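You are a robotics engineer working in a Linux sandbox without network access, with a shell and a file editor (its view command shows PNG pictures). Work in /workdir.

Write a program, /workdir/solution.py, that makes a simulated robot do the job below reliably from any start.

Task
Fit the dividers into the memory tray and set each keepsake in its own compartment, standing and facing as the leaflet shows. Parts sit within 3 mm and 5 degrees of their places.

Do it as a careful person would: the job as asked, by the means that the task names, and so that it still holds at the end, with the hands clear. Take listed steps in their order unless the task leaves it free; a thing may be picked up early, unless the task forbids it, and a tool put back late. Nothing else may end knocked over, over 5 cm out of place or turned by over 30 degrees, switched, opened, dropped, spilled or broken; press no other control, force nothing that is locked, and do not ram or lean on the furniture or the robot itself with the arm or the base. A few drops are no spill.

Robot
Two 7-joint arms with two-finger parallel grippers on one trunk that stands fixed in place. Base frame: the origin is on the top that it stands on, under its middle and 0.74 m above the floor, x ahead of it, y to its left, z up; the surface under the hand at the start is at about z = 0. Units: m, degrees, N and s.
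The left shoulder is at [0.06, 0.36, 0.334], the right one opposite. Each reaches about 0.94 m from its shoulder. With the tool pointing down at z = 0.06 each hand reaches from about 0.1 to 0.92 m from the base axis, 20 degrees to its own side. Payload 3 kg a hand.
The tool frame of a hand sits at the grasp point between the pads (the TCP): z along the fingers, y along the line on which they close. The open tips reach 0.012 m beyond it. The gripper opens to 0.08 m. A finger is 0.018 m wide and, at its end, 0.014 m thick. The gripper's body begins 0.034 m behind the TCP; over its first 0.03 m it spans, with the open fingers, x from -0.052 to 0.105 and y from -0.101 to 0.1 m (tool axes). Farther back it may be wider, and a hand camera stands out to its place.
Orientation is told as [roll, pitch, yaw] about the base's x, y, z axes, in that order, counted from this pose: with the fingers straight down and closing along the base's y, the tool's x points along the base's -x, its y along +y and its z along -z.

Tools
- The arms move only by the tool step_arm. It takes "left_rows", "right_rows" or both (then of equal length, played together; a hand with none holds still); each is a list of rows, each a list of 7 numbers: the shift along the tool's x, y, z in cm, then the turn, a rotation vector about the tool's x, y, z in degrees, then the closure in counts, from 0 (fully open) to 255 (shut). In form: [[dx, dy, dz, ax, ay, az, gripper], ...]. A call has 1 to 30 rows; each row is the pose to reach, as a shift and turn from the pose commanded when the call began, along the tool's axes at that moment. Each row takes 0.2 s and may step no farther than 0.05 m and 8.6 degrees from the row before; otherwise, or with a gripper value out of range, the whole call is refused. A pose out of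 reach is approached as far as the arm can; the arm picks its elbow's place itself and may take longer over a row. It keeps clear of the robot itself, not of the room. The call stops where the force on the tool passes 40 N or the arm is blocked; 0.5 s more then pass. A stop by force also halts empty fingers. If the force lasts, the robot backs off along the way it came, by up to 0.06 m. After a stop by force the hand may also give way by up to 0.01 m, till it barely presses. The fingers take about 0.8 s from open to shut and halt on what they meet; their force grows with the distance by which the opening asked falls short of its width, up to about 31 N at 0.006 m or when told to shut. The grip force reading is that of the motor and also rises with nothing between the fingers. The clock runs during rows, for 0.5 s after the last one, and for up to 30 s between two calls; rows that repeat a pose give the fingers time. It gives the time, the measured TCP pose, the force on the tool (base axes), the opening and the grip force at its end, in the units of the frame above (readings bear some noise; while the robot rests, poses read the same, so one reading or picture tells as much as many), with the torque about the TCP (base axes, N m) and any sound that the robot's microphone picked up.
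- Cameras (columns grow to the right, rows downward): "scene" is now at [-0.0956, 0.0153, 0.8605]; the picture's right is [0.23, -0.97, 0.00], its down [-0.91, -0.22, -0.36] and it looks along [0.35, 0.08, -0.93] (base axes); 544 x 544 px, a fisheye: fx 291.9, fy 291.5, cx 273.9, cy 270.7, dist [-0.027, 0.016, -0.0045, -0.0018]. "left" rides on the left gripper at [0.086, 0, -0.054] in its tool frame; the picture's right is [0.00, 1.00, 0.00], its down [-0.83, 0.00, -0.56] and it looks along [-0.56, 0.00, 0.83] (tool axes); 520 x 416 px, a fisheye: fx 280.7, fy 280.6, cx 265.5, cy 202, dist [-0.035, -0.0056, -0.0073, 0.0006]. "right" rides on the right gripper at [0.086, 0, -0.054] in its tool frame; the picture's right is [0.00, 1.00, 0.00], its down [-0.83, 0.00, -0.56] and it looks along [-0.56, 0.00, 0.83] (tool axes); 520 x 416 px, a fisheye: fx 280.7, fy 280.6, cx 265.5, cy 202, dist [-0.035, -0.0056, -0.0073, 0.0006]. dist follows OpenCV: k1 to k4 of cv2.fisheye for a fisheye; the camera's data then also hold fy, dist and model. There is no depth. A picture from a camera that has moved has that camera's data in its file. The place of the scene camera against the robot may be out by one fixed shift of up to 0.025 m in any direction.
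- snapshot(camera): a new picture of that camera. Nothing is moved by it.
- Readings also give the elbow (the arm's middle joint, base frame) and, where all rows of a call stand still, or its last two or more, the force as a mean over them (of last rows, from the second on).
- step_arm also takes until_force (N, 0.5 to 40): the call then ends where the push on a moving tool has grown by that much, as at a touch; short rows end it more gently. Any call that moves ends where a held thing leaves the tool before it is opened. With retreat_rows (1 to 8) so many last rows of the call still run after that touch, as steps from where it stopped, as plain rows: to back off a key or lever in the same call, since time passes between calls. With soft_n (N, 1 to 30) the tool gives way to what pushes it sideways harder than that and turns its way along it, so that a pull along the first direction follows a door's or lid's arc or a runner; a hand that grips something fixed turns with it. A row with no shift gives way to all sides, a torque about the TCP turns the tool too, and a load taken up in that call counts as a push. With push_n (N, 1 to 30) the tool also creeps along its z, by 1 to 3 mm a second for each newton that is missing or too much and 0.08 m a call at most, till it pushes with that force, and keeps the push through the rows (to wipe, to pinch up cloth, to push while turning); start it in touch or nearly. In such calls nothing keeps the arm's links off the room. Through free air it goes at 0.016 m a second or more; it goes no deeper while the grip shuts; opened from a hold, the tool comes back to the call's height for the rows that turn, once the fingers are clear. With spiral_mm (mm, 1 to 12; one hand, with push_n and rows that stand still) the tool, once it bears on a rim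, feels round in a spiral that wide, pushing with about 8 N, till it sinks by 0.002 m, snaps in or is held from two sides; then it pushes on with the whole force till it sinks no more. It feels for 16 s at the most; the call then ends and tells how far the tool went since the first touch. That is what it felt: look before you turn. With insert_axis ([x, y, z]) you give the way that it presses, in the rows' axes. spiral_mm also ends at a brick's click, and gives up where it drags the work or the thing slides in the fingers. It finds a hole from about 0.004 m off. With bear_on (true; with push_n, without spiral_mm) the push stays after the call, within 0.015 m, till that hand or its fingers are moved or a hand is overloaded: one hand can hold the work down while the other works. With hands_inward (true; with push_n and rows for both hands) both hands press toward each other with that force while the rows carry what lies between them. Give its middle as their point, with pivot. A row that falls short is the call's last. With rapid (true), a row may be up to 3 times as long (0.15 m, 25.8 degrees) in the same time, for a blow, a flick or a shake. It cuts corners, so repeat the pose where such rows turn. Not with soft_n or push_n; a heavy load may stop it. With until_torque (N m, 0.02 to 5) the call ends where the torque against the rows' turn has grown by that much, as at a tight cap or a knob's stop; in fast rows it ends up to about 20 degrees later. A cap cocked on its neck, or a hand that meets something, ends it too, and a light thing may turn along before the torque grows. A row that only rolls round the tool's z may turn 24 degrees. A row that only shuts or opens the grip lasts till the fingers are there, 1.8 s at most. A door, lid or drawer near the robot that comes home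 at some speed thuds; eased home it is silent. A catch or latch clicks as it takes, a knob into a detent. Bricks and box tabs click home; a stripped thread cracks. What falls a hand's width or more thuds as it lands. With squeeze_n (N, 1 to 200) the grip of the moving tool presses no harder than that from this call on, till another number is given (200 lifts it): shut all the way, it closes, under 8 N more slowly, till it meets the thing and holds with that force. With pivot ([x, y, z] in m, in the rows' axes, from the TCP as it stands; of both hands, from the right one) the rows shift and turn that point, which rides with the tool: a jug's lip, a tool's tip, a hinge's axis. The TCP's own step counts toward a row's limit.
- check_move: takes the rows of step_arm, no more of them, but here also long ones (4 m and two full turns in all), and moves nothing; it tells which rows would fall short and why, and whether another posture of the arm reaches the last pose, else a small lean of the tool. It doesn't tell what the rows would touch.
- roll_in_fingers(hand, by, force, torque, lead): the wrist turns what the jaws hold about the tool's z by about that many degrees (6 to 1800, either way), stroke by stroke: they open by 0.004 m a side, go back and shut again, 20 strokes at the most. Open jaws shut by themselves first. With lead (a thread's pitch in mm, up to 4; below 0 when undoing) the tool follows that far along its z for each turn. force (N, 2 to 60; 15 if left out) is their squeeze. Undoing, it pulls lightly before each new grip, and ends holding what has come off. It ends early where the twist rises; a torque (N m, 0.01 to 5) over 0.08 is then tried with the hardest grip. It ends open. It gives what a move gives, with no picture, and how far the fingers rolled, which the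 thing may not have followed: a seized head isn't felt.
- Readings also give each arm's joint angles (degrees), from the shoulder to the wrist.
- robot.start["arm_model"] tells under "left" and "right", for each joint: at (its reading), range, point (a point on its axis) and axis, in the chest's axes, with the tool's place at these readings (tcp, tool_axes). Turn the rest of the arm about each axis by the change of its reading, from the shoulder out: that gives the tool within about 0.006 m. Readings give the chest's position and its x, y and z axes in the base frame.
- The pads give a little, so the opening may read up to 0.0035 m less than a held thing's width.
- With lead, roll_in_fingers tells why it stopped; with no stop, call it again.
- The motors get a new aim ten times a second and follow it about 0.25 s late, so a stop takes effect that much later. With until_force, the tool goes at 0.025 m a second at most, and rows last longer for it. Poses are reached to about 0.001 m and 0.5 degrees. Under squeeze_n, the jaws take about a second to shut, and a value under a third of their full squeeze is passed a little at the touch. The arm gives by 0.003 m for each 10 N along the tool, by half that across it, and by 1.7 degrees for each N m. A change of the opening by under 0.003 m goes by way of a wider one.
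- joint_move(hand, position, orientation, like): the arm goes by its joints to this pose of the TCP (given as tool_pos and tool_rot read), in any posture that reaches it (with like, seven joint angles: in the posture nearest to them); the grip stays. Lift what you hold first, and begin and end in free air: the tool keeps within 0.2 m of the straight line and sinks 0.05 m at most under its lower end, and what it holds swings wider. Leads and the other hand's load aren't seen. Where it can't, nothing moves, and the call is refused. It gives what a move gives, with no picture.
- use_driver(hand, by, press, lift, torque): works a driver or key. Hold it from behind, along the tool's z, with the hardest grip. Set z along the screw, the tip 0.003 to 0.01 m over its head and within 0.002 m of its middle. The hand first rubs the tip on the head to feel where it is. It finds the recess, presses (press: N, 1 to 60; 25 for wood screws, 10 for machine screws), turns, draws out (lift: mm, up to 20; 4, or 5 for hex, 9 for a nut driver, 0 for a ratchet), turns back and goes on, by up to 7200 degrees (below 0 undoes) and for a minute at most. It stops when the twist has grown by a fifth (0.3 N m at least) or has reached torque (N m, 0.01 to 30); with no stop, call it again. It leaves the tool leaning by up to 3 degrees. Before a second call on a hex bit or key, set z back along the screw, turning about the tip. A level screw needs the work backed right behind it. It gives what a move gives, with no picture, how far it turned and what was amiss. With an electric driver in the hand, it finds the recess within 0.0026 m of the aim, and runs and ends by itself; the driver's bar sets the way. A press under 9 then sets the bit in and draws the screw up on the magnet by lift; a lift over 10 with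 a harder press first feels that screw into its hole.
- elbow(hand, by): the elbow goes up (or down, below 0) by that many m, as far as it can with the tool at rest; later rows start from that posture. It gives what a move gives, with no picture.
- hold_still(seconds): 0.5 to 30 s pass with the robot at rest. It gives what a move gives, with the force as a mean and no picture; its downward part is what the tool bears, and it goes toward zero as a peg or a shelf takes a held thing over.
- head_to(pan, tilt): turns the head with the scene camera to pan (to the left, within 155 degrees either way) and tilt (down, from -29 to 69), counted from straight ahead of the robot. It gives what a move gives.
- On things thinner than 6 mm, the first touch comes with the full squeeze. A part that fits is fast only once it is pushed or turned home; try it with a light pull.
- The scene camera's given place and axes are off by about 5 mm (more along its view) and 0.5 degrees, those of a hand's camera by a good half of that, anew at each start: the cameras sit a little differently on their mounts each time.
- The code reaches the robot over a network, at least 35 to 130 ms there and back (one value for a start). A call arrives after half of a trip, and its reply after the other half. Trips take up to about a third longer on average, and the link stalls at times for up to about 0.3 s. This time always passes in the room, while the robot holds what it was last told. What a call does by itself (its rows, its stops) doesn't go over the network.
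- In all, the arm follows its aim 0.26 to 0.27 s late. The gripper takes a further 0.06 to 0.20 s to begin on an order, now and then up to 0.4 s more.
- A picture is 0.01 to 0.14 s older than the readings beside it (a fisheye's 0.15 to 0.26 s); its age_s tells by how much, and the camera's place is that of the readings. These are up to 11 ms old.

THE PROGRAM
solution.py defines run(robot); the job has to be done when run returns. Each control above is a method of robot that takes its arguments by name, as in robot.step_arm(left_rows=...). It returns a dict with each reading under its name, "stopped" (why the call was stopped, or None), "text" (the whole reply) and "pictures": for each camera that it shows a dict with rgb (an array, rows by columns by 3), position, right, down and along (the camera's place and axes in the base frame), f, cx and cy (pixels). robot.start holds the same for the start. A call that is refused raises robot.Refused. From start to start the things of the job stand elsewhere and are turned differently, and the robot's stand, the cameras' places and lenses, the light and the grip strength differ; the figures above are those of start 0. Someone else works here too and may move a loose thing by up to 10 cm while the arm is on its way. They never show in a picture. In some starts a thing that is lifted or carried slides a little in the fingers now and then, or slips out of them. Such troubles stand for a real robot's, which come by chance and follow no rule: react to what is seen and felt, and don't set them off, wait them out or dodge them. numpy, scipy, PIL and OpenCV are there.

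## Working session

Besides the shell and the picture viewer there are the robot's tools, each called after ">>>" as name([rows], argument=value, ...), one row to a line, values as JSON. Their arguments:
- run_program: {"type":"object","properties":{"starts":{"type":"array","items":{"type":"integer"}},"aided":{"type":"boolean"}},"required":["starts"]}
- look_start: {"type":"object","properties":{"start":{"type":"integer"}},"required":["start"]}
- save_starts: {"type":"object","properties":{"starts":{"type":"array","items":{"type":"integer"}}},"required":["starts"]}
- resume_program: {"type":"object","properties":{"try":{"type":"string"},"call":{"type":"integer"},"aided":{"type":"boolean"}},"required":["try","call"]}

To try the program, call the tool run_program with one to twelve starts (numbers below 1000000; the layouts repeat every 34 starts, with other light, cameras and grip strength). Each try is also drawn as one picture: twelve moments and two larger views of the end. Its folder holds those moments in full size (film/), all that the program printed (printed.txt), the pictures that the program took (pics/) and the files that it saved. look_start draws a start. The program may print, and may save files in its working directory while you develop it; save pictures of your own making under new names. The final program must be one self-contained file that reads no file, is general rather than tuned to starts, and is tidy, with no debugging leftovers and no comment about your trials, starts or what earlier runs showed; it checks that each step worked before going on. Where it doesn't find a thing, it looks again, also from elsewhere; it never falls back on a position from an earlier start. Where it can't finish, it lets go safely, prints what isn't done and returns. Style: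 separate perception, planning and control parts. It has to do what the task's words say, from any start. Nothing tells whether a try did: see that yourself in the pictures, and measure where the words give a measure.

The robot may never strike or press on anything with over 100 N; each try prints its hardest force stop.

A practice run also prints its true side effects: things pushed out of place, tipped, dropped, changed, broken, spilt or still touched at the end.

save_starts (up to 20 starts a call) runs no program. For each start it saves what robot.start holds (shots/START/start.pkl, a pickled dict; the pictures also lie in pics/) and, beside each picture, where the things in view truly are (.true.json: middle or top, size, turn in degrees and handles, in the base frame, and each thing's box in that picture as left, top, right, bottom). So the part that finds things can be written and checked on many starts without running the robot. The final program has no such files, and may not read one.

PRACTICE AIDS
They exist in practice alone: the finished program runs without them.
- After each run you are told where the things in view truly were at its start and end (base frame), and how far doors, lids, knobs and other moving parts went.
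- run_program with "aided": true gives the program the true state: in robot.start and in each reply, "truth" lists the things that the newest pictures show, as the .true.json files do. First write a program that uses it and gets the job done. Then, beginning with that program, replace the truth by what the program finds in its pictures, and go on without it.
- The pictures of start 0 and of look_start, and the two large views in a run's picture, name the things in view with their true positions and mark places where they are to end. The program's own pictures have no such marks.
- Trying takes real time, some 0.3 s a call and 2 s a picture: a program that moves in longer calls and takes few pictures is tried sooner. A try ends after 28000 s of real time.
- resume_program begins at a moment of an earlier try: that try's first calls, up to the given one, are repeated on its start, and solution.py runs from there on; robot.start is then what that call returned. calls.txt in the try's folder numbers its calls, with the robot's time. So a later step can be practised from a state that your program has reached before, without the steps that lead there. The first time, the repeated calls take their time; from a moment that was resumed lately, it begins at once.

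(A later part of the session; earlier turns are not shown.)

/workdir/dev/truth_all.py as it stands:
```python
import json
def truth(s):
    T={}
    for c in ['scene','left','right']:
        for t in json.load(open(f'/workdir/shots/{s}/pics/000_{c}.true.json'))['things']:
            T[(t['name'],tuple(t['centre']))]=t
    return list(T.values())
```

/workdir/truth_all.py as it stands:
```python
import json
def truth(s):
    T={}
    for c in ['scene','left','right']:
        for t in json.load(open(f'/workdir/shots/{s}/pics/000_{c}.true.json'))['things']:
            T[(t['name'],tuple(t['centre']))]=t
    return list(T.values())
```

```bash
cd /workdir && cat src/a_base.py src/b_kit.py
```

```text
"""Fits the dividers into the memory tray and sets each keepsake in its compartment.

Parts of this file:
  geometry    poses and solids
  the kit     shapes of the things, and where the leaflet wants them
  perception  cameras, finding things, fitting their shapes to pictures
  planning    arm postures, clearance, paths, choice of hand and grip
  control     guarded motions of the robot
  the job     the steps in the leaflet's order, each checked before the next

Lengths are in metres (in millimetres where shapes are written down), angles in degrees,
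poses are 4 x 4 matrices in the base frame.
"""
from dataclasses import dataclass, field, replace
from functools import cached_property
from itertools import chain, product

import cv2
import numpy as np
from scipy import ndimage
from scipy.optimize import least_squares, linear_sum_assignment
from scipy.sparse.csgraph import dijkstra
from scipy.spatial import ConvexHull
from scipy.spatial.transform import Rotation

MM = 1e-3
HANDS = ("left", "right")


# ======================================================================================
# Geometry
# ======================================================================================

def turn(axis, degrees):
    """Rotation matrices about "x", "y" or "z", one for each angle."""
    k = "xyz".index(axis)
    i, j = (k + 1) % 3, (k + 2) % 3
    angle = np.radians(degrees)
    matrix = np.zeros(np.shape(angle) + (3, 3))
    matrix[..., k, k] = 1
    matrix[..., i, i] = matrix[..., j, j] = np.cos(angle)
    matrix[..., j, i] = np.sin(angle)
    matrix[..., i, j] = -np.sin(angle)
    return matrix


def pose(position=(0, 0, 0), rotation=None):
    matrix = np.eye(4)
    matrix[:3, 3] = position
    if rotation is not None:
        matrix[:3, :3] = rotation
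    return matrix


def flat_pose(x, y, yaw=0.0, z=0.0):
    return pose((x, y, z), turn("z", yaw))


def twist(vector):
    """The pose of a shift (m) and a rotation vector (rad)."""
    return pose(vector[:3], Rotation.from_rotvec(vector[3:]).as_matrix())


def inverse(frame):
    return pose(-frame[:3, :3].T @ frame[:3, 3], frame[:3, :3].T)


def apply(frame, points):
    return np.asarray(points) @ frame[:3, :3].T + frame[:3, 3]


def raised(frame, height):
    return pose((0, 0, height)) @ frame


def yaw_of(frame):
    return np.degrees(np.arctan2(frame[1, 0], frame[0, 0]))


def tilt_of(frame):
    return np.degrees(np.arccos(np.clip(frame[2, 2], -1, 1)))


def rotation_vector(matrix):
    return Rotation.from_matrix(matrix[:3, :3]).as_rotvec(degrees=True)


def difference(a, b):
    """Distance and angle between two poses."""
    return np.linalg.norm(a[:3, 3] - b[:3, 3]), np.linalg.norm(rotation_vector(inverse(a) @ b))


def wrap(angle, period=360.0):
    return (angle + period / 2) % period - period / 2


def unit(vector):
    return vector / (np.linalg.norm(vector, axis=-1, keepdims=True) + 1e-12)


def box(x, y, z):
    """Corners of a box from its ranges along the three axes."""
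    return np.array(list(product(x, y, z)), float)


def prism(outline, bottom, top):
    return np.array([(x, y, z) for x, y in outline for z in (bottom, top)], float)


def circle(radius, centre=(0, 0), sides=24):
    angles = np.linspace(0, 2 * np.pi, sides, endpoint=False)
    return np.column_stack([np.cos(angles), np.sin(angles)]) * radius + centre


def lathe(*rings, sides=24):
    """Corners of a round body from (radius, height) pairs."""
    return np.array([(x, y, z) for radius, z in rings for x, y in circle(radius, sides=sides)])


class Solid:
    """A union of convex pieces, each given as (paint, corners in mm)."""

    def __init__(self, *pieces, spacing=1.5):
        planes, paints, starts, points, tangents = [], [], [], [], []
        for paint, corners in pieces:
            hull = ConvexHull(corners * MM)
            _, first, face_of = np.unique(hull.equations.round(6), axis=0,
                                          return_index=True, return_inverse=True)
            starts.append(len(planes))
            planes.extend(hull.equations[first])
            paints.extend([PAINT_NAMES.index(paint)] * len(first))
            for facet, k in product(range(len(hull.simplices)), range(3)):
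                if face_of[facet] < face_of[hull.neighbors[facet, k]]:
                    a, b = hull.points[np.delete(hull.simplices[facet], k)]
                    count = int(round(np.linalg.norm(b - a) / (spacing * MM)))
                    points.extend(a + (b - a) * (i + 0.5) / count for i in range(count))
                    tangents.extend([unit(b - a)] * count)
        self.planes, self.paints, self.starts = np.array(planes), np.array(paints), np.array(starts)
        self.piece_of = np.searchsorted(self.starts, np.arange(len(planes)), side="right") - 1
        _, distinct = np.unique((np.array(points) / (0.4 * MM)).round(), axis=0, return_index=True)
        self.edge_points = np.array(points)[distinct]
        self.edge_tangents = np.array(tangents)[distinct]
        corners = np.vstack([corners for _, corners in pieces]) * MM
        self.corners = corners[ConvexHull(corners).vertices]
        self.low, self.high = corners.min(0), corners.max(0)
        self.centre = (self.low + self.high) / 2
        self.radius = np.linalg.norm(corners - self.centre, axis=1).max()
        self.grain = min(self.radius / 18, (self.high - self.low).min() / 2.5)   # a step that resolves its shape
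        self.reach = np.linalg.norm(corners, axis=1).max()
        self.is_long = self.radius > 0.08

    def cast(self, origin, rays):
        """Distance to the first face that each ray meets (inf for none), and that face."""
        depth, face = np.full(len(rays), np.inf), np.zeros(len(rays), int)
        offset = self.centre - origin
        near = np.flatnonzero(offset @ offset - (rays @ offset) ** 2 < self.radius ** 2)
        if len(near):
            slope = rays[near] @ self.planes[:, :3].T
            slope[np.abs(slope) < 1e-9] = 1e-9
            reach = -(self.planes[:, :3] @ origin + self.planes[:, 3]) / slope
            entries = np.where(slope < 0, reach, -np.inf)
            enter = np.maximum.reduceat(entries, self.starts, axis=1)
            leave = np.minimum.reduceat(np.where(slope > 0, reach, np.inf), self.starts, axis=1)
            enter[(enter > leave) | (enter < 0)] = np.inf
            piece = enter.argmin(axis=1)
            depth[near] = enter.min(axis=1)
            face[near] = np.where(self.piece_of == piece[:, None], entries, -np.inf).argmax(axis=1)
        return depth, face

    @cached_property
    def surface(self):
        """Points strewn thickly over the surface, and the face of each."""
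        random, points, faces = np.random.default_rng(0), [], []
        while len(points) < 4000:
            origin = self.centre + 10 * self.radius * unit(random.normal(size=3))
            rays = unit(random.uniform(self.low, self.high, (40, 3)) - origin)
            depth, face = self.cast(origin, rays)
            hit = np.isfinite(depth)
            points.extend(origin + rays[hit] * depth[hit, None])
            faces.extend(face[hit])
        return np.array(points), np.array(faces)

    @cached_property
    def skin(self):
        """A few of the surface's points, spread evenly, and the face of each."""
        (points, faces), chosen, gaps = self.surface, [0], np.inf
        for _ in range(299):
            gaps = np.minimum(gaps, np.linalg.norm(points - points[chosen[-1]], axis=1))
            chosen.append(gaps.argmax())
        return points[chosen], faces[chosen]

    def distance(self, points):
        """About how far the points are from the solid; below 0 inside."""
        heights = points @ self.planes[:, :3].T + self.planes[:, 3]
        return np.maximum.reduceat(heights, self.starts, axis=-1).min(axis=-1)


# ======================================================================================
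# The kit
# ======================================================================================

# Colours of upward faces as a camera without a colour cast sees them beside the mat.
PAINTS = {
    "mat": (61, 80, 101), "walnut": (90, 68, 51), "lining": (184, 172, 150), "slot": (45, 34, 24),
    "pink": (174, 128, 143), "card": (70, 92, 124), "beech": (152, 128, 100), "oak": (100, 76, 55),
    "paper": (165, 160, 155), "white": (180, 176, 168), "navy": (42, 62, 108), "sky": (105, 134, 161),
    "sea": (67, 109, 117), "sand": (156, 136, 111), "orange": (148, 88, 56), "dusk": (70, 55, 66),
    "glow": (144, 98, 70), "yellow": (177, 148, 47), "red": (145, 48, 51), "teal": (40, 88, 90),
    "green": (62, 108, 62), "purple": (46, 30, 70), "brass": (106, 93, 56), "needle": (42, 44, 48),
    "glass": (134, 117, 90), "cork": (108, 82, 58), "hidden": (0, 0, 0),
}
PAINT_NAMES = list(PAINTS)
MAT, PAPER, HIDDEN = map(PAINT_NAMES.index, ("mat", "paper", "hidden"))

PITCH = 62          # from one compartment to the next, mm
FLOOR, RIM = 10, 34  # heights of the tray's floor and of its rim and fitted dividers, mm
DEPTH = RIM - FLOOR
SLOT_WIDTH, SLOT_DEPTH = 4.8, 4.6
GROOVES = (-84, -42, 0, 42, 84)   # across the holder, mm
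GROOVE_FLOOR, RIB_TOP = 6, 15
SHIFT_ALLOWED, TURN_ALLOWED = 3 * MM, 5   # how far from its place a part may sit


def print_on(paint, outline, height, layer=1):
    """A flat print on a top face."""
    return paint, prism(outline, height - 0.5, height + 0.03 * layer)


def rectangle(x, y):
    return list(product(x, y))


def tray_solid(slots):
    half, deep = SLOT_WIDTH / 2, SLOT_DEPTH
    pieces = [("lining", box((-122, 122), (-91, 91), (0, FLOOR))),
              print_on("pink", rectangle((-58, -4), (35, 89)), FLOOR),
              print_on("card", rectangle((66, 120), (-89, -35)), FLOOR)]
    for s in (-1, 1):
        pieces += [("walnut", box((-135, 135), (91 * s, 104 * s), (0, RIM))),
                   ("walnut", box((122 * s, 135 * s), (-91, 91), (0, RIM)))]
        if slots:
            pieces += [("slot", box((x - half, x + half), (90.97 * s, (91 + deep) * s), (FLOOR, RIM + 0.03)))
                       for x in (-PITCH, 0, PITCH)]
            pieces += [("slot", box((121.97 * s, (122 + deep) * s), (y - half, y + half), (FLOOR, RIM + 0.03)))
                       for y in (-PITCH / 2, PITCH / 2)]
    return Solid(*pieces, spacing=3)


def divider_solid(length, notches, whole, notched):
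    """A strip that is whole over one range of heights and notched over the other."""
    ends = [-length / 2, *(x + side for x in notches for side in (-2.4, 2.4)), length / 2]
    teeth = [("beech", box(ends[i:i + 2], (-2, 2), notched)) for i in range(0, len(ends), 2)]
    return Solid(("beech", box((-length / 2, length / 2), (-2, 2), whole)), *teeth, spacing=2)


def holder_solid(loaded):
    pieces = [("oak", box((-60, 60), (y + 2.5 * s, y + 9 * s), (GROOVE_FLOOR, RIB_TOP)))
              for y in GROOVES for s in (-1, 1)]
    if loaded:
        pieces += [("beech", box((-95, 95), (y - 2, y + 2), (GROOVE_FLOOR, GROOVE_FLOOR + 24))) for y in GROOVES]
    return Solid(("oak", box((-60, 60), (-100, 100), (0, GROOVE_FLOOR))), *pieces, spacing=4)


def photo_solid(frame_paint, x, y, bands):
    """A framed photo of half sizes x and y; bands are (paint, lower edge, upper edge)."""
    return Solid((frame_paint, box((-x, x), (-y, y), (1.4, 17.3))),
                 print_on("white", rectangle((2 - x, x - 2), (2 - y, y - 2)), 17.8),
                 *(print_on(paint, rectangle((4.5 - x, x - 4.5), edges), 17.8, 2) for paint, *edges in bands))


def pointed(paint, angles, tip, root, spread, bottom, top):
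    """Kites from the middle outward, such as the points of a star."""
    def at(radius, angle):
        return radius * np.cos(np.radians(angle)), radius * np.sin(np.radians(angle))
    return [(paint, prism([(0, 0), at(root, a - spread), at(tip, a), at(root, a + spread)], bottom, top))
            for a in angles]


HALF_HEART = [(0, -15.5), (4.5, -10.3), (13.5, -2.5), (17.3, 2.5), (19, 8), (17.8, 13), (14.3, 16.3),
              (9, 17.4), (4, 15.5), (0, 10)]

TRAY = tray_solid(slots=True)
HOLDER, LOADED_HOLDER = holder_solid(loaded=False), holder_solid(loaded=True)
LEAFLET = Solid(("paper", np.vstack([box((-210, 210), (-96, 96), (0,)), box((-210, 210), (38, 42), (265,))])),
                spacing=10)
LONG_DIVIDER = divider_solid(252, (-PITCH, 0, PITCH), whole=(0, 12), notched=(12, 24))
SHORT_DIVIDER = divider_solid(190, (-PITCH / 2, PITCH / 2), whole=(12, 24), notched=(0, 12))

# The keepsakes as they show in pictures, where their lowest millimetre is lost in shadow.
BEACH_PHOTO = photo_solid("navy", 21.8, 16.8, [("sand", -12.3, -7), ("sea", -7, 2), ("sky", 2, 12.3)])
SUNSET_PHOTO = photo_solid("orange", 16.8, 21.8, [("dusk", -17.3, -3), ("glow", -3, 9), ("dusk", 9, 17.3)])
STAR = Solid(*pointed("yellow", range(90, 450, 72), 20, 10.8, 36, 1.3, 16.5))
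HEART = Solid(*(("red", prism([(s * x, y) for x, y in HALF_HEART], 0.5, 16.5)) for s in (-1, 1)))
COMPASS = Solid(("brass", lathe((17.8, 0.8), (17.8, 15.4), (16.6, 17))), print_on("white", circle(15.1), 17),
                *pointed("needle", range(0, 360, 90), 14.3, 3.3, 45, 16.5, 17.06))
BOAT = Solid(("teal", prism([(-20.5, 0), (20.5, 0), *rectangle((-10, 10), (-10.7, 10.7))], 1.3, 14)),
             ("white", box((-8, 8), (-6, 6), (14, 23.2))), ("teal", lathe((3, 23.2), (3, 30.7), sides=10)))
HUT = Solid(("green", np.vstack([box((-14.9, 14.9), (-13.8, 13.8), (1.1, 22.8)), box((0,), (-13.8, 13.8), (33.6,))])),
            ("white", box((-5, 5), (-14, 14), (1.1, 19))))
PAIL = Solid(("purple", lathe((12.4, 0.6), (16.4, 27.4))))
BOTTLE = Solid(("glass", lathe((12.2, 0.6), (12.4, 24.1), (7, 31))),
               ("glass", lathe((6.8, 31), (6.8, 36), sides=16)),
               ("cork", lathe((5.7, 36), (6.1, 41.6), sides=16)))
LIGHTHOUSE = Solid(("white", lathe((13, 0.7), (12, 8.2), sides=16)), ("red", lathe((12, 8.2), (11.2, 16.2), sides=16)),
                   ("white", lathe((11.2, 16.2), (9.7, 32), sides=16)), ("white", lathe((11, 32), (11, 34.2), sides=16)),
                   ("red", lathe((5.5, 34.2), (5.5, 40.6), sides=12)), ("red", lathe((7.8, 40.6), (0.2, 46.8), sides=12)))

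ROUND = 45   # the period of a round thing: the steps in which grips on it are tried


@dataclass(frozen=True)
class Grip:
    """A way to hold a thing, in its own frame (mm): the pads close along y turned by angle."""
    width: float
    tips: float      # height of the fingertips over the thing's base
    angle: float = 0
    x: float = 0
    y: float = 0
    cost: float = 0  # of a grip that is only second best


@dataclass(eq=False)
class Thing:
    name: str
    solid: Solid
    period: int = 360    # the turn after which it looks the same
    pose: np.ndarray = None

    @property
    def centre(self):
        return apply(self.pose, self.solid.centre)

    @property
    def stands(self):
        return tilt_of(self.pose) < (15 if self.solid.is_long else 6)

    def covers(self, point, margin=0.0):
        """Whether a point lies over the thing, or within the margin of it."""
        return np.all(np.abs(apply(inverse(self.pose), point)[:2]) < self.solid.high[:2] + margin)

    def alike(self, frame):
        """The poses that can't be told from this one."""
        return [frame @ flat_pose(0, 0, angle) for angle in range(0, 360, self.period)]

    def turned_like(self, frame, model):
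        """The pose that can't be told from the frame and is nearest to the model."""
        angle = yaw_of(inverse(frame) @ model)
        return frame @ flat_pose(0, 0, angle if self.period == ROUND else angle - wrap(angle, self.period))


@dataclass(eq=False)
class Part(Thing):
    place: np.ndarray = None    # in the tray's frame
    grips: tuple = ()
    draggable: bool = False     # it is squat and has a level top, by which the fingertips can drag it
    fitted: bool = False
    last_place: np.ndarray = field(default_factory=lambda: np.array([0.35, 0.0, 0.0]))   # while its pose is unknown

    def lose(self):
        self.last_place, self.pose, self.fitted = self.centre, None, False

    @property
    def is_divider(self):
        return self.solid in (LONG_DIVIDER, SHORT_DIVIDER)

    def face_up(self, frame):
        """The pose, or the one turned over if that is more upright and the part is the same on both faces."""
        if self.solid in (STAR, HEART) and tilt_of(frame) > 90:
            return frame @ pose((0, 0, 2 * self.solid.centre[2]), turn("y", 180))
        return frame


def leaflet_steps():
    """The parts, in the order in which the leaflet has them fitted."""
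    def part(name, solid, period, column, row, *grips, yaw=0, draggable=False):
        place = flat_pose(column * PITCH * MM, row * PITCH * MM, yaw, FLOOR * MM)
        if 180 % period:
            grips += tuple(replace(grip, angle=grip.angle + 180) for grip in grips)
        return Part(name, solid, period, place=place, grips=grips, draggable=draggable)

    long_grips = [Grip(4, 11, x=x, cost=cost) for x, cost in ((0, 0), (-40, 2), (40, 3), (-93, 5), (93, 6))]
    short_grips = [Grip(4, 11, x=x, cost=cost) for x, cost in ((-8, 0), (-62, 3), (62, 5))]
    return [
        *(part("long divider", LONG_DIVIDER, 180, 0, row, *long_grips) for row in (0.5, -0.5)),
        *(part("short divider", SHORT_DIVIDER, 180, column, 0, *short_grips, yaw=90) for column in (-1, 0, 1)),
        part("beach photo", BEACH_PHOTO, 360, -1.5, 1, Grip(34, 7), Grip(44, 7, 90, cost=0.5), draggable=True),
        part("star", STAR, 72, 0.5, 1, Grip(35, 6.5, y=2.5), draggable=True),
        part("lighthouse", LIGHTHOUSE, ROUND, 1.5, 1, Grip(22, 16), Grip(22, 26, cost=5)),
        part("boat", BOAT, 180, -1.5, 0, Grip(12, 15.5), Grip(16, 15.5, 90, cost=1), Grip(21.4, 7, cost=1),
             Grip(12, 18.2, cost=3), Grip(6, 26, cost=8)),
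        part("compass", COMPASS, 90, -0.5, 0, *(Grip(36, 6.5, angle) for angle in (0, 30, 60)), draggable=True),
        part("heart", HEART, 360, 0.5, 0, Grip(33, 6.5, 41, -3.3, 3.8), Grip(33, 6.5, -41, 3.3, 3.8),
             Grip(38, 6.5, 90, y=7, cost=1), Grip(33, 6.5, y=1, cost=2), draggable=True),
        part("beach hut", HUT, 180, 1.5, 0, Grip(28, 26), Grip(30, 12, 90, cost=6)),
        part("sand bottle", BOTTLE, ROUND, -1.5, -1, Grip(24.6, 9), Grip(13.6, 31.5, cost=5)),
        part("sunset photo", SUNSET_PHOTO, 360, -0.5, -1, Grip(34, 7, 90), Grip(44, 7, cost=0.5), draggable=True),
        part("pail", PAIL, ROUND, 0.5, -1, Grip(33, 15), draggable=True),
    ]
```

```bash
cd /workdir && cat dev/load.py && ls runs/025_start37 && ls runs/025_start37/pics | sed -n 1,80p | tr '\n' ' ' && sed -n 236,275p runs/025_start37/calls.txt | cut -c1-200
```

```text
import pickle,sys,time,glob,os,json
sys.path.insert(0,'/workdir/dev')
for f in sorted(glob.glob('/workdir/src/*.py')): exec(compile(open(f).read(),f,'exec'))
from cam import save,tile
from truth_all import truth
np.set_printoptions(suppress=True,linewidth=160,precision=4)
SH={'memory tray':TRAY,'long divider':LONG_DIVIDER,'short divider':SHORT_DIVIDER,'beach photo block':BEACH_PHOTO,'yellow star':STAR,'toy lighthouse':LIGHTHOUSE,'toy boat':BOAT,'brass compass':COMPASS,'toy beach hut':HUT,'sand bottle':BOTTLE,'sunset photo block':SUNSET_PHOTO,'toy pail':PAIL,'heart keepsake':HEART,'tray leaflet':LEAFLET,'divider holder':HOLDER}
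SYM={'yellow star':72,'toy lighthouse':1,'toy boat':180,'brass compass':90,'toy beach hut':180,'sand bottle':1,'toy pail':1,'long divider':180,'short divider':180,'divider holder':180}
def tpose(t): return flat_pose(*t['centre'][:2],t['yaw'],t['foot_top_z'][0])
def toolof(st,h): return pose(st[h+'_tool_pos'],Rotation.from_euler('xyz',st[h+'_tool_rot'],degrees=True).as_matrix()@np.diag([-1.,1,-1]))
NOB=np.zeros((0,4))
def overlay(v,items,crop=None,zoom=3,gain=1.3,scene=()):
    im=np.clip(v.rgb*gain,0,255).astype(np.uint8)
    o=np.zeros(2)
    if crop is not None:
        c,r=crop; c=v.project(np.array(c)).round().astype(int); o=c-r
        im=cv2.copyMakeBorder(im,400,400,400,400,0)[max(0,o[1]+400):o[1]+400+2*r,max(0,o[0]+400):o[0]+400+2*r]
        if im.shape[:2]!=(2*r,2*r): im=np.zeros((2*r,2*r,3),np.uint8)
    im=cv2.resize(im,None,fx=zoom,fy=zoom,interpolation=cv2.INTER_CUBIC)
    for k,(s,f) in enumerate(items):
        ol=Outline(v,s,f,list(scene)); P=ol.points[ol.match(f,2)[1]]
        for p in v.project(apply(f,P)): cv2.circle(im,tuple((((p-o+.5)*zoom-.5)*16).astype(int)),11,[(0,255,0),(255,0,255)][k%2],-1,cv2.LINE_AA,4)
    return im
def balls_of(st,own=None): return body_balls({h:st[h+'_joint angles'] for h in HANDS},own)
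def draw(v,items,zoom=2,gain=1.2):
    im=cv2.resize(np.clip(v.rgb*gain,0,255).astype(np.uint8),None,fx=zoom,fy=zoom,interpolation=cv2.INTER_CUBIC)
    for s,f in items:
        for p in v.project(apply(f,s.edge_points)): cv2.circle(im,tuple((((p+.5)*zoom-.5)*16).astype(int)),7,(0,255,0),-1,cv2.LINE_AA,4)
    return im
NAMES={'beach photo':'beach photo block','star':'yellow star','lighthouse':'toy lighthouse','boat':'toy boat','compass':'brass compass','heart':'heart keepsake','beach hut':'toy beach hut','sand bottle':'sand bottle','sunset photo':'sunset photo block','pail':'toy pail','long divider':'long divider','short divider':'short divider','tray':'memory tray','leaflet':'tray leaflet'}
def rec(run):
    f=glob.glob(f'/workdir/runs/{int(run):03d}_*/rec.pkl')[0]; return pickle.load(open(f,'rb'))
def snaps(L): return [i for i,(n,k,r) in enumerate(L) if n=='snapshot']
def at(L,i):
    """scene and view as they were at snapshot i"""
    n,k,r=L[i]; name=k['camera']; sc=Scene(); cam=Camera()
    b=r.get('belief')
    if b:
        sc.table=Table(*b['table']); cam=Camera(*b['camera'])
        for t,p in zip((sc.tray,sc.holder,sc.leaflet,*sc.parts),b['poses']): t.pose=p
        for p,f in zip(sc.parts,b['fitted']): p.fitted=f
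    st={}
    for _,_,q in L[:i+1]:
        if isinstance(q,dict): st.update(q)
    hand=(toolof(st,name),st[name+'_grip_width']) if name in HANDS else ()
    return sc,View(r['pictures'][name],cam,sc.table,balls_of(st,name),*hand)
def pics(L,idx,n=3,name='m',gain=1.2):
    ims=[]
    for i in idx:
        im=np.clip(list(L[i][2]['pictures'].values())[0]['rgb']*gain,0,255).astype(np.uint8)
        im=cv2.resize(im,(520,416)).copy(); cv2.putText(im,str(i),(5,15),0,0.5,(255,255,0)); ims.append(im)
    save(name,tile(ims,n))
def recs(pat):
    return [(os.path.basename(os.path.dirname(f)),pickle.load(open(f,'rb'))) for f in sorted(glob.glob(f'/workdir/runs/{pat}*/rec.pkl'))]
def truth_at(L,i):
    return L[i][2].get('truth') or []
def true_error(part,t,tray):
    """error of a truth entry against the part's place: x,y,z mm in the place's frame, yaw"""
    P=flat_pose(*tray['centre'][:2],tray['yaw'])@part.place
    T=flat_pose(*t['centre'][:2],t['yaw'],t['foot_top_z'][0])@pose((0,-0.0019 if part.name=='star' else 0,0))
    e=inverse(P)@T
    return e[:3,3]*1000,(0 if part.period==ROUND else wrap(yaw_of(e),part.period)),t.get('tilt',0)
def judge(T):
    tray=[t for t in T if t['name']=='memory tray'][0]; out=[]
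    for p in leaflet_steps():
        c=[true_error(p,t,tray) for t in T if t['name']==NAMES[p.name]]
        if not c: out.append(p.name[:7]+' ?'); continue
        e,y,tl=min(c,key=lambda q:np.linalg.norm(q[0]))
        bad=np.hypot(*e[:2])>2.6 or abs(y)>4.4 or abs(e[2])>1.5 or tl>3
        out.append(('!!' if bad else '')+f"{p.name[:7]} {e[0]:.1f},{e[1]:.1f}"+(f",z{e[2]:.0f}" if abs(e[2])>.6 else '')+(f" {y:.0f}°" if abs(y)>.9 else '')+(f" t{tl}" if tl else ''))
    return ' | '.join(out)
calls.txt
film
film.png
notes.txt
pics
printed.txt
rec.pkl
solution.py
000_left.json 000_left.png 000_right.json 000_right.png 000_scene.json 000_scene.png 007_scene.json 007_scene.png 012_left.json 012_left.png 017_left.json 017_left.png 022_left.json 022_left.png 025_left.json 025_left.png 033_right.json 033_right.png 036_right.json 036_right.png 040_right.json 040_right.png 043_right.json 043_right.png 047_scene.json 047_scene.png 052_left.json 052_left.png 056_left.json 056_left.png 059_left.json 059_left.png 070_left.json 070_left.png 092_left.json 092_left.png 095_left.json 095_left.png 1000_right.json 1000_right.png 1003_scene.json 1003_scene.png 1007_right.json 1007_right.png 1010_scene.json 1010_scene.png 1014_right.json 1014_right.png 1017_scene.json 1017_scene.png 1029_right.json 1029_right.png 1032_right.json 1032_right.png 1035_right.json 1035_right.png 1044_right.json 1044_right.png 1047_scene.json 1047_scene.png 104_right.json 104_right.png 1051_right.json 1051_right.png 1054_scene.json 1054_scene.png 1058_right.json 1058_right.png 1061_scene.json 1061_scene.png 1076_right.json 1076_right.png 1079_right.json 1079_right.png 107_right.json 107_right.png 1082_right.json 1082_right.png 1091_right.json 1091_right.png 236 467.4 s step_arm
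237 467.4 s snapshot
238 470.4 s joint_move
239 471.5 s step_arm
240 471.6 s snapshot
241 477.1 s joint_move
242 478.5 s step_arm
243 478.6 s snapshot
244 480.0 s check_move
245 481.4 s step_arm
246 481.5 s snapshot
247 484.5 s step_arm
248 485.7 s step_arm
249 487.6 s step_arm
250 488.6 s step_arm
251 490.6 s step_arm
252 492.0 s step_arm
253 492.9 s joint_move
254 494.1 s step_arm
255 494.2 s snapshot
256 498.5 s joint_move
257 500.8 s joint_move
258 500.9 s snapshot
259 505.9 s joint_move
260 508.2 s joint_move
261 509.4 s step_arm
262 510.6 s step_arm
263 514.4 s step_arm
264 517.2 s step_arm
265 518.2 s hold_still
266 519.2 s step_arm
267 520.4 s step_arm
268 521.9 s step_arm
269 523.3 s step_arm
270 525.8 s joint_move
271 527.0 s step_arm
272 527.1 s snapshot
273 545.5 s joint_move
274 547.5 s joint_move
275 549.4 s joint_move
```

```bash
cd /workdir && sed -n 1,420p src/c_perception.py
```

```text
# ======================================================================================
# Perception
# ======================================================================================

CAMERA_PLACE = np.array([0.086, 0.0, -0.054])   # of a hand camera, in the tool frame
CAMERA_AXIS = np.array([-0.56, 0.0, 0.83])
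COLOURS = np.array(list(PAINTS.values()), np.float32)
DARK = 10      # added to colours, so that the grain in dark places doesn't count as a hue
LEVELS = np.array([0, GROOVE_FLOOR, FLOOR, RIB_TOP, RIM]) * MM   # the heights on which a thing may stand
MISFIT = 5.0   # the cost of a colour that a paint does not explain at all

# Spreads (shift in m, turn in rad) that a fit allows about the axes of a frame.
SLIDE_ON_TABLE = np.array([0.02, 0.02, 0, 0, 0, 0.3])
SLIDE_IN_SPACE = np.array([0.02, 0.02, 0.006, 0, 0, 0.02])
SEEMING = np.array([0.003, 0.003, 0.005, 0, 0, 0.015])
SLIDE_IN_FINGERS = np.array([0.0002, 0.0002, 0.004, 0, 0.08, 0.02])
GRIPPING = np.array([0.0001, 0.0005, 0, 0, 0, 0.02])
PLAY_IN_SLOTS = np.array([0.0004, 0.0004, 0, 0, 0, 0.003])
SLIDE_IN_SLOTS = np.array([0.002, 0.001, 0.006, 0, 0.04, 0.006])
SLIDE_IN_COMPARTMENT = np.array([0.003, 0.003, 0, 0, 0, 0.07])
SETTLING = np.array([0.0002, 0.0002, 0.0005, 0, 0.005, 0.006])
TUMBLING = np.array([0.002, 0.002, 0.002, 0.1, 0.1, 0.1])
TUMBLING_OF_LONG = np.array([0.003, 0.002, 0.002, 0.15, 0.02, 0.02])
MOUNT_SPREAD = np.array([0.003, 0.003, 0.004, 0.006, 0.006, 0.006])

# What each open finger hides, for the finger on either side.
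FINGER_OUTLINES = {
    side: Solid(("hidden", box((-10, 10), (-1.5 * side, 15.5 * side), (-14, 13))),
                ("hidden", np.vstack([box((-11, 11), (4 * side, 16 * side), (-8,)),
                                      box((-13, 13), (8 * side, 34 * side), (-26, -40))])), spacing=20)
    for side in (-1, 1)}


@dataclass
class Table:
    """The mat's extent."""
    low: np.ndarray = field(default_factory=lambda: np.array([-0.1, -1.0]))
    high: np.ndarray = field(default_factory=lambda: np.array([1.0, 1.0]))

    def holds(self, points, margin=0.0):
        flat = np.asarray(points)[..., :2]
        return np.all((flat > self.low + margin) & (flat < self.high - margin), axis=-1)

    def points(self, spacing):
        ticks = (np.arange(low + spacing, high - spacing / 2, spacing) for low, high in zip(self.low, self.high))
        return np.array(list(product(*ticks, [0.0])))


@dataclass
class Camera:
    """What has been learnt about one camera."""
    mount_error: np.ndarray = field(default_factory=lambda: np.eye(4))
    shift: np.ndarray = field(default_factory=lambda: np.zeros(3))
    tint: np.ndarray = field(default_factory=lambda: np.ones(3))


class View:
    """One picture, with the camera's geometry and what the robot hides in it."""

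    def __init__(self, picture, camera, table, balls, tool=None, opening=0.0):
        self.rgb = picture["rgb"].astype(np.float32)
        self.camera, self.table, self.balls, self.tool = camera, table, balls, tool
        self.focal = np.array([picture["f"], picture["fy"]])
        self.middle = np.array([picture["cx"], picture["cy"]])
        self.distortion = np.array(picture["dist"])
        axes = np.column_stack([picture[name] for name in ("right", "down", "along")])
        place = picture["position"] if tool is None else apply(tool, CAMERA_PLACE)
        self.given = pose(place, Rotation.from_matrix(axes).as_matrix())
        self.screens = [(STAND, np.eye(4))]
        if tool is not None:
            self.screens += [(outline, tool @ pose((0, side * opening / 2, 0)))
                             for side, outline in FINGER_OUTLINES.items()]
        self.light = self._measure_light()

    @property
    def frame(self):
        return pose(self.camera.shift) @ self.given @ self.camera.mount_error

    @property
    def origin(self):
        return self.frame[:3, 3]

    def _measure_light(self):
        """The light at each pixel, as told by the mat round it."""
        stride = int(np.clip(0.005 * self.focal[0] / self.origin[2], 2, 8))
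        pixels, seen = self.grid(stride), self.rgb[::stride, ::stride]
        red, green, blue = np.moveaxis(seen, -1, 0)
        mat = (blue < 250) & (blue > 1.25 * red) & (green > 1.08 * red) & (blue > 1.05 * green)
        mat &= (self.usable(pixels) & self.table.holds(self.ground(pixels))).reshape(mat.shape)
        if mat.sum() > 150:
            self.camera.tint = np.median(seen[mat], axis=0) / COLOURS[MAT]
        weight = mat[..., None].astype(np.float32).repeat(3, axis=-1)
        nearby = ((cv2.GaussianBlur(weight * seen, (0, 0), 8) + 0.02 * self.camera.tint * COLOURS[MAT])
                  / (cv2.GaussianBlur(weight, (0, 0), 8) + 0.02))
        even = cv2.medianBlur(np.where(weight > 0, seen, nearby).round().astype(np.uint8), 17)
        return cv2.resize(even, self.rgb.shape[1::-1]).clip(1) / COLOURS[MAT]

    def _stretch(self, angle):
        return 1 + np.polyval([*self.distortion[::-1], 0], angle ** 2)

    def pixel_size(self, point):
        return np.linalg.norm(point - self.origin) / self.focal[0]

    def grid(self, stride):
        rows, columns = np.mgrid[0:self.rgb.shape[0]:stride, 0:self.rgb.shape[1]:stride]
        return np.column_stack([columns.ravel(), rows.ravel()]).astype(float)

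    def project(self, points):
        local = apply(inverse(self.frame), points)
        across = np.hypot(local[..., 0], local[..., 1]) + 1e-12
        angle = np.minimum(np.arctan2(across, local[..., 2]), 1.3)
        return local[..., :2] * (angle * self._stretch(angle) / across)[..., None] * self.focal + self.middle

    def rays(self, pixels):
        flat = (pixels - self.middle) / self.focal
        angle = radius = np.minimum(np.linalg.norm(flat, axis=-1, keepdims=True), 1.2)
        for _ in range(5):
            angle = radius / self._stretch(angle)
        return np.concatenate([unit(flat) * np.sin(angle), np.cos(angle)], axis=-1) @ self.frame[:3, :3].T

    def ground(self, pixels, height=0.0):
        """Where the pixels' rays come down to a height."""
        rays = self.rays(pixels)
        return self.origin + rays * (height - self.origin[2]) / np.minimum(rays[..., 2:], -1e-3)

    def usable(self, pixels):
        """Which pixels lie in the picture and are not hidden by the robot's body."""
        size = np.array(self.rgb.shape[1::-1])
        good = np.all((pixels > 2) & (pixels < size - 3), axis=-1)
        good &= np.linalg.norm((pixels - self.middle) / self.focal, axis=-1) < 0.93
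        rays = self.rays(pixels)
        if self.tool is not None:
            local = rays @ self.tool[:3, :3]
            good &= np.degrees(np.arctan2(-local[:, 0], local[:, 2])) < 70
        offsets = self.balls[:, :3] - self.origin
        along = rays @ offsets.T
        inside = self.balls[:, 3] ** 2 + along ** 2 - (offsets ** 2).sum(axis=1)
        entry = self.origin[2] + (along - np.sqrt(inside.clip(0))) * rays[:, 2:]
        return good & ~np.any((inside > 0) & (along > 0) & (entry > 0.015), axis=1)

    def colours(self, pixels):
        flat = pixels.reshape(-1, 2).astype(np.float32)
        rows = np.resize(flat, (len(flat) // 1024 + 1, 1024, 2))
        values = cv2.remap(self.rgb, rows, None, cv2.INTER_LINEAR, borderMode=cv2.BORDER_REPLICATE)
        return values.reshape(-1, 3)[:len(flat)].reshape(*pixels.shape[:-1], 3)

    def trace(self, pixels, scene):
        """Distance, paint and normal of what the pixels should show of (solid, pose) pairs."""
        rays, ground = self.rays(pixels), self.ground(pixels)
        depth = np.linalg.norm(ground - self.origin, axis=1)
        paint = np.where(self.table.holds(ground), MAT, HIDDEN)
        normal = np.tile([0.0, 0.0, 1.0], (len(rays), 1))
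        for solid, frame in [*scene, *self.screens]:
            distance, face = solid.cast(apply(inverse(frame), self.origin), rays @ frame[:3, :3])
            nearer = distance < depth
            depth[nearer], paint[nearer] = distance[nearer], solid.paints[face[nearer]]
            normal[nearer] = solid.planes[face[nearer], :3] @ frame[:3, :3].T
        return depth, paint, normal

    def paint_costs(self, pixels, paints=slice(None)):
        """How badly each paint, lit more or less, explains each pixel's colour."""
        colours = self.colours(pixels)
        columns, rows = np.clip(pixels.astype(int), 0, np.array(self.rgb.shape[1::-1]) - 1).T
        lit = COLOURS[paints] * self.light[rows, columns, None]
        weighted = lit * np.where(colours < 250, 1, 0.02)[:, None]
        gain = (np.einsum("npc,nc->np", weighted, colours) + 1) / (np.einsum("npc,npc->np", weighted, lit) + 1)
        hue = np.linalg.norm(colours[:, None] - np.minimum(gain[..., None] * lit, 255), axis=-1)
        hue /= 3 + 0.05 * np.linalg.norm(colours, axis=-1, keepdims=True)
        is_mat = np.arange(len(COLOURS))[paints] == MAT
        shade = np.where(is_mat, np.log(gain) / np.where(gain > 1, 0.18, 0.4), np.log(gain / 0.9) / 0.6)
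        return np.minimum(((hue * np.where(is_mat, 1.8, 1)) ** 2 + shade ** 2) / 2, MISFIT)


class Patch:
    """The part of a view round a point, as evidence for each paint against the known scene."""

    def __init__(self, view, centre, radius, grain, reach, scene):
        self.view, self.step = view, max(grain, 0.7 * view.pixel_size(centre))
        steepness = max(-unit(centre - view.origin)[2], 0.45)
        self.margin = int(np.ceil(reach / self.step))
        half = int(np.ceil(radius / steepness / self.step)) + self.margin
        self.size = 2 * half + 1
        ticks = np.arange(-half, half + 1) * self.step
        points = centre + np.stack(np.meshgrid(ticks, ticks, [0.0], indexing="ij"), axis=-1).reshape(-1, 3)
        pixels = view.project(points)
        self.points, self.rays = points, unit(points - view.origin)
        self.depth, behind, _ = view.trace(pixels, scene)
        costs = view.paint_costs(pixels)
        self.evidence = (costs[np.arange(len(costs)), behind][:, None] - costs).astype(np.float32)
        self.usable = view.usable(pixels) & (behind != HIDDEN)
        self.behind = behind
        self.evidence[~self.usable] = 0

    def render(self, solid, frame):
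        """The paint that the solid would show in each cell; -1 where it doesn't show."""
        distance, face = solid.cast(apply(inverse(frame), self.view.origin), self.rays @ frame[:3, :3])
        return np.where(distance < self.depth + 1e-5, solid.paints[face], -1), np.isfinite(distance)

    def judge(self, solid, frame):
        paint, outline = self.render(solid, frame)
        cells = np.flatnonzero((paint >= 0) & self.usable)
        total = float(self.evidence[cells, paint[cells]].sum())
        return Sighting(frame, total * self.step ** 2, total / max(len(cells), 1),
                        len(cells) / max(outline.sum(), 1))

    def slide(self, solid, frame):
        """The best sighting of the solid when it is shifted over the table."""
        shape, inner = (self.size, self.size), slice(self.margin, self.size - self.margin)
        paint = self.render(solid, frame)[0].reshape(shape)[inner, inner]
        scores = np.zeros((2 * self.margin + 1,) * 2, np.float32)
        for index in np.unique(paint[paint >= 0]):
            scores += cv2.matchTemplate(self.evidence[:, index].reshape(shape),
                                        (paint == index).astype(np.float32), cv2.TM_CCORR)
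        cell = np.array(np.unravel_index(scores.argmax(), scores.shape)) - self.margin
        return scores.max(), pose((*cell * self.step, 0)) @ frame

    def weigh(self, solid, frames):
        """The evidence for the solid at each of many poses, as a mean over its surface."""
        points, faces = solid.skin
        sights = carried(frames, points) - self.view.origin
        lengths = np.linalg.norm(sights, axis=-1)
        facing = -np.sum(sights * (solid.planes[faces, :3] @ np.swapaxes(frames[:, :3, :3], 1, 2)), axis=-1) / lengths
        corner = self.points[0] - self.view.origin
        cells = ((sights[..., :2] * corner[2] / sights[..., 2:] - corner[:2]) / self.step).round().astype(int)
        inside = np.all((cells >= 0) & (cells < self.size), axis=-1)
        cells = cells @ (self.size, 1) * inside
        shown = inside & (facing > 0) & (lengths < self.depth[cells] + 2 * MM)
        return np.mean(self.evidence[cells, solid.paints[faces]].clip(-3, 3) * facing * shown, axis=1)

    def suspects(self, solid):
        """Flat poses at which the solid's paints show where the scene has none, the likeliest first."""
        evidence = self.evidence[:, np.unique(solid.paints)].max(axis=1) * (self.behind != PAPER)
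        spread, yaws = ((solid.radius / 2, 0.003), range(0, 180, 3)) if solid.is_long else ((0.007, 0.007), [0])
        ticks = self.step * np.arange(-(half := int(2 * spread[0] / self.step)), half + 1)
        offsets = np.stack(np.meshgrid(ticks, ticks, indexing="ij"), axis=-1)
        kernels = [np.exp(-np.sum((offsets @ turn("z", yaw)[:2, :2] / spread) ** 2, axis=-1) / 2) for yaw in yaws]
        means = np.array([cv2.filter2D(evidence.reshape(self.size, self.size), -1, kernel / kernel.sum())
                          for kernel in kernels])
        best, turns = means.max(axis=0), means.argmax(axis=0).ravel()
        peaks = np.flatnonzero((best == ndimage.maximum_filter(best, 0.06 / self.step)) & (best > 0.7))
        peaks = peaks[np.argsort(-best.ravel()[peaks])]
        print("  suspects", [(*(self.points[k, :2] * 1000).round().astype(int).tolist(), round(float(best.ravel()[k]), 1)) for k in peaks])  # dbg
        return [pose(self.points[peak], turn("z", yaws[turns[peak]])) for peak in peaks]

    def best(self, solid, frames):
        _, frame = max((self.slide(solid, frame) for frame in frames), key=lambda found: found[0])
        return self.judge(solid, frame)


@dataclass
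class Sighting:
    pose: np.ndarray
    evidence: float      # summed over the area
    clarity: float       # evidence for each cell, up to MISFIT
    visible: float       # the share of the thing that is in sight
    edge_share: float = 0.0   # the share of its edges that lie where they should

    @property
    def merit(self):
        return self.evidence * self.edge_share

    def __gt__(self, other):
        return self.merit > other.merit


def hue_of(colours):
    logs = np.log(colours + DARK)
    return logs - logs.mean(axis=-1, keepdims=True)


class Outline:
    """The edges of a solid that a view should show, and what should lie on either side of each."""

    def __init__(self, view, solid, frame, scene):
        points = apply(frame, solid.edge_points)
        pixels = view.project(points)
        along = unit(view.project(points + 1e-4 * solid.edge_tangents @ frame[:3, :3].T) - pixels)
        across = along[:, ::-1] * [1, -1]
        kept = np.flatnonzero(view.usable(pixels))
        probes = pixels[kept] + np.array([-1.0, 0.0, 1.0])[:, None, None] * across[kept]
        depth, paint, normal = (values.reshape(3, len(kept), *values.shape[1:])
                                for values in view.trace(probes.reshape(-1, 2), [(solid, frame), *scene]))
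        looks = COLOURS[paint] * (0.6 + 0.4 * normal[..., 2:])
        flush = (np.sum(normal[0] * normal[2], axis=1) > 0.99) & (np.abs(depth[0] - depth[2]) < 3 * MM)
        creased = (normal[::2, :, 2].max(axis=0) > 0.5) & (np.sum(normal[0] * normal[2], axis=1) < 0.5)
        gap = depth - np.linalg.norm(points[kept] - view.origin, axis=1)
        shows = ((gap[1] > -0.5 * MM) & (np.abs(gap).min(axis=0) < 2 * MM) & np.all(paint != HIDDEN, axis=0)
                 & ((paint[0] != paint[2]) | creased))
        self.view, self.index = view, kept[shows]
        self.points, self.along, self.across = solid.edge_points[self.index], along[self.index], across[self.index]
        self.hues = hue_of(COLOURS[paint[::2, shows]] * view.camera.tint)
        self.contrast = np.log((looks[2] + DARK) / (looks[0] + DARK))[shows]
        self.reversed_weight = np.where(flush, 0, 0.6)[shows]   # shadows can reverse a step, but not a print's

    def _colours(self, pixels):
        return np.mean([self.view.colours(pixels + side * self.along) for side in (-0.8, 0.8)], axis=0)

    def likeness(self, pixels):
        """From 0 to 1, how much the picture looks like each edge at pixels given for it."""
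        sides = np.array([self._colours(pixels + side * self.across) for side in (-1.3, 1.3)])
        step = np.log((sides[1] + DARK) / (sides[0] + DARK))
        amiss = sum(np.sum((hue_of(colours) - hue) ** 2, axis=-1) for colours, hue in zip(sides, self.hues))
        sense = np.where(np.sum(step * self.contrast, axis=-1) > 0, 1, self.reversed_weight)
        size = np.linalg.norm(step, axis=-1)
        return size / (size + 0.3) * sense / np.sqrt(1 + amiss / 0.05)

    def support(self, frames):
        """The mean likeness of the edges for each of these poses of the solid."""
        return self.likeness(self.view.project(carried(frames, self.points))).sum(axis=-1) / max(len(self.index), 1)

    def match(self, frame, reach):
        """Looks across each edge; gives where it lies in the picture, and whether it was found."""
        pixels = self.view.project(apply(frame, self.points))
        offsets = np.arange(-np.ceil(reach) - 1, np.ceil(reach) + 1.1, 0.5)
        profile = self._colours(pixels + offsets[:, None, None] * self.across)
        slope = np.linalg.norm(profile[2:] - profile[:-2], axis=-1)
        before, peak, after, offsets = slope[:-2], slope[1:-1], slope[2:], offsets[2:-2, None]
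        merit = (self.likeness(pixels + offsets[..., None] * self.across) * np.exp(-0.5 * (offsets / reach) ** 2)
                 * ((peak >= before) & (peak > after) & (peak > 3)))
        exact = offsets + (before - after) / (4 * np.minimum(before - 2 * peak + after, -1e-6))
        shift = np.take_along_axis(exact, merit.argmax(axis=0)[None], axis=0)[0]
        return pixels + shift[:, None] * self.across, merit.max(axis=0) > 0.08


def twists(vectors):
    frames = np.tile(np.eye(4), (len(vectors), 1, 1))
    frames[:, :3, :3], frames[:, :3, 3] = Rotation.from_rotvec(vectors[:, 3:]).as_matrix(), vectors[:, :3]
    return frames


def vote(view, solid, frame, scene, spread, axes=np.eye(4), pivot=None):
    """The pose, within about the spread along the axes, whose edges the view supports best."""
    outline = Outline(view, solid, frame, scene)
    pivot = pose(apply(frame, solid.centre) if pivot is None else pivot, axes[:3, :3])
    random, best = np.random.default_rng(0), np.zeros((1, 6))
    for scale in (1, 0.3, 0.12):
        tried = np.vstack([best, best[np.arange(500) % len(best)] + scale * random.normal(size=(500, 6)) * (spread > 0)])
        frames = pivot @ twists(tried * spread) @ inverse(pivot) @ frame
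        order = np.argsort(0.004 * np.linalg.norm(tried, axis=1) - outline.support(frames))
        best = tried[order[:10]]
    return frames[order[0]]


def fit_edges(views, solid, frame, scene, spread=SLIDE_ON_TABLE, axes=np.eye(4),
              reaches=(6, 4, 2.5, 2), apparent=None, bias=None):
    """Moves the solid, by about the spread along the axes, till its edges lie on the views'.

    Given the solid's apparent pose in each view, the camera's mount is fitted too. The bias tells
    how many pixels off each edge is known to lie. Gives the pose and the share of edges that fit.
    """
    camera, calibrate = views[0].camera, apparent is not None
    pivot = pose(apply(frame, solid.centre), axes[:3, :3])
    spreads = np.concatenate([spread, MOUNT_SPREAD * calibrate])
    free = np.flatnonzero(spreads)
    bias = np.zeros(len(solid.edge_points)) if bias is None else bias

    def unpack(values):
        full = np.zeros(12)
        full[free] = values * spreads[free]
        mount = twist(full[6:]) if calibrate else camera.mount_error
        return pivot @ twist(full[:6]) @ inverse(pivot) @ frame, mount

    def residuals(values, matches):
        placed, camera.mount_error = unpack(values)
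        misses = []
        for outline, pixels, found in matches:
            shown = outline.view.project(apply(placed, outline.points))
            misses.append((np.sum((shown - pixels) * outline.across, axis=1) + bias[outline.index])[found])
        return np.concatenate([*misses, values])

    values = np.zeros(len(free))
    for reach in reaches:
        placed, camera.mount_error = unpack(values)
        shown, apparent = apparent or [placed] * len(views), None
        outlines = [Outline(view, solid, seen, scene) for view, seen in zip(views, shown)]
        matches = [(outline, *outline.match(seen, reach)) for outline, seen in zip(outlines, shown)]
        result = least_squares(residuals, values, args=(matches,), loss="cauchy", f_scale=reach / 4, max_nfev=15)
        values = result.x
    placed, camera.mount_error = unpack(values)
    sought = sum(len(outline.index) for outline in outlines)
    return placed, np.sum(np.abs(result.fun[:-len(free)]) < 1) / max(sought, 1)


def search(view, solid, frames, scene, reach):
    """The best sighting of the solid near any of these poses, which lie at one place."""
    return Patch(view, apply(frames[0], solid.centre), solid.radius, solid.grain, reach, scene).best(solid, frames)


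def sharpen(view, solid, frame, scene):
    """Refines the pose of a standing solid by its edges."""
    slack = max(1.5 * solid.grain, view.pixel_size(frame[:3, 3]))
    frame = vote(view, solid, frame, scene, np.array([slack, slack, 0, 0, 0, slack / solid.radius]))
    frame, share = fit_edges([view], solid, frame, scene, reaches=(3, 2, 2))
    sharp = Patch(view, apply(frame, solid.centre), solid.radius, solid.grain, 0, scene).judge(solid, frame)
    sharp.edge_share = share
    return sharp


def guess_poses(patches, solid, spot, scene):
    """The poses, lying any way, that the patches of several views speak for most near a spot in the first."""
    def weigh(frames):
        frames = frames @ pose(-solid.centre)
        points = carried(frames, solid.skin[0][:30])
        gaps = [points[..., 2], *(body.distance(apply(inverse(place), points)) for body, place in nearby)]
        sunk = np.clip(-np.min(gaps, axis=(0, 2)) - 2.5 * MM, 0, None)
        return sum(patch.weigh(solid, frames) for patch in patches) - 60 * sunk

    nearby = [(body, place) for body, place in scene
              if body.distance(apply(inverse(place), spot[:3, 3])) < 2 * solid.radius]
    random, count, halves = np.random.default_rng(0), 16000, (solid.high - solid.low) / 2
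    frames, sight = np.tile(spot, (count, 1, 1)), spot[:3, 3] - patches[0].view.origin
    frames[:, :3, 3] += random.uniform(-0.018, 0.03, (count, 1)) * sight / sight[2] + random.normal(0, 0.005, (count, 3))
    if solid.is_long:
        (yaws, pitches), rolls = random.normal(0, 3.5, (2, count)), random.uniform(0, 360, count)
        frames[:, :3, :3] = spot[:3, :3] @ turn("z", yaws) @ turn("y", pitches) @ turn("x", rolls)
        frames[:, :3, 3] += frames[:, :3, 0] * random.uniform(-0.8, 0.8, (count, 1)) * solid.radius
    else:
        frames[:, :3, :3] = Rotation.random(count, random).as_matrix()
    scores = np.concatenate([weigh(chunk) for chunk in np.split(frames, 16)])
    stride = np.array([4 if solid.is_long else 1, 1, 1, *1.5 / np.sqrt(halves @ halves - halves ** 2)])
```

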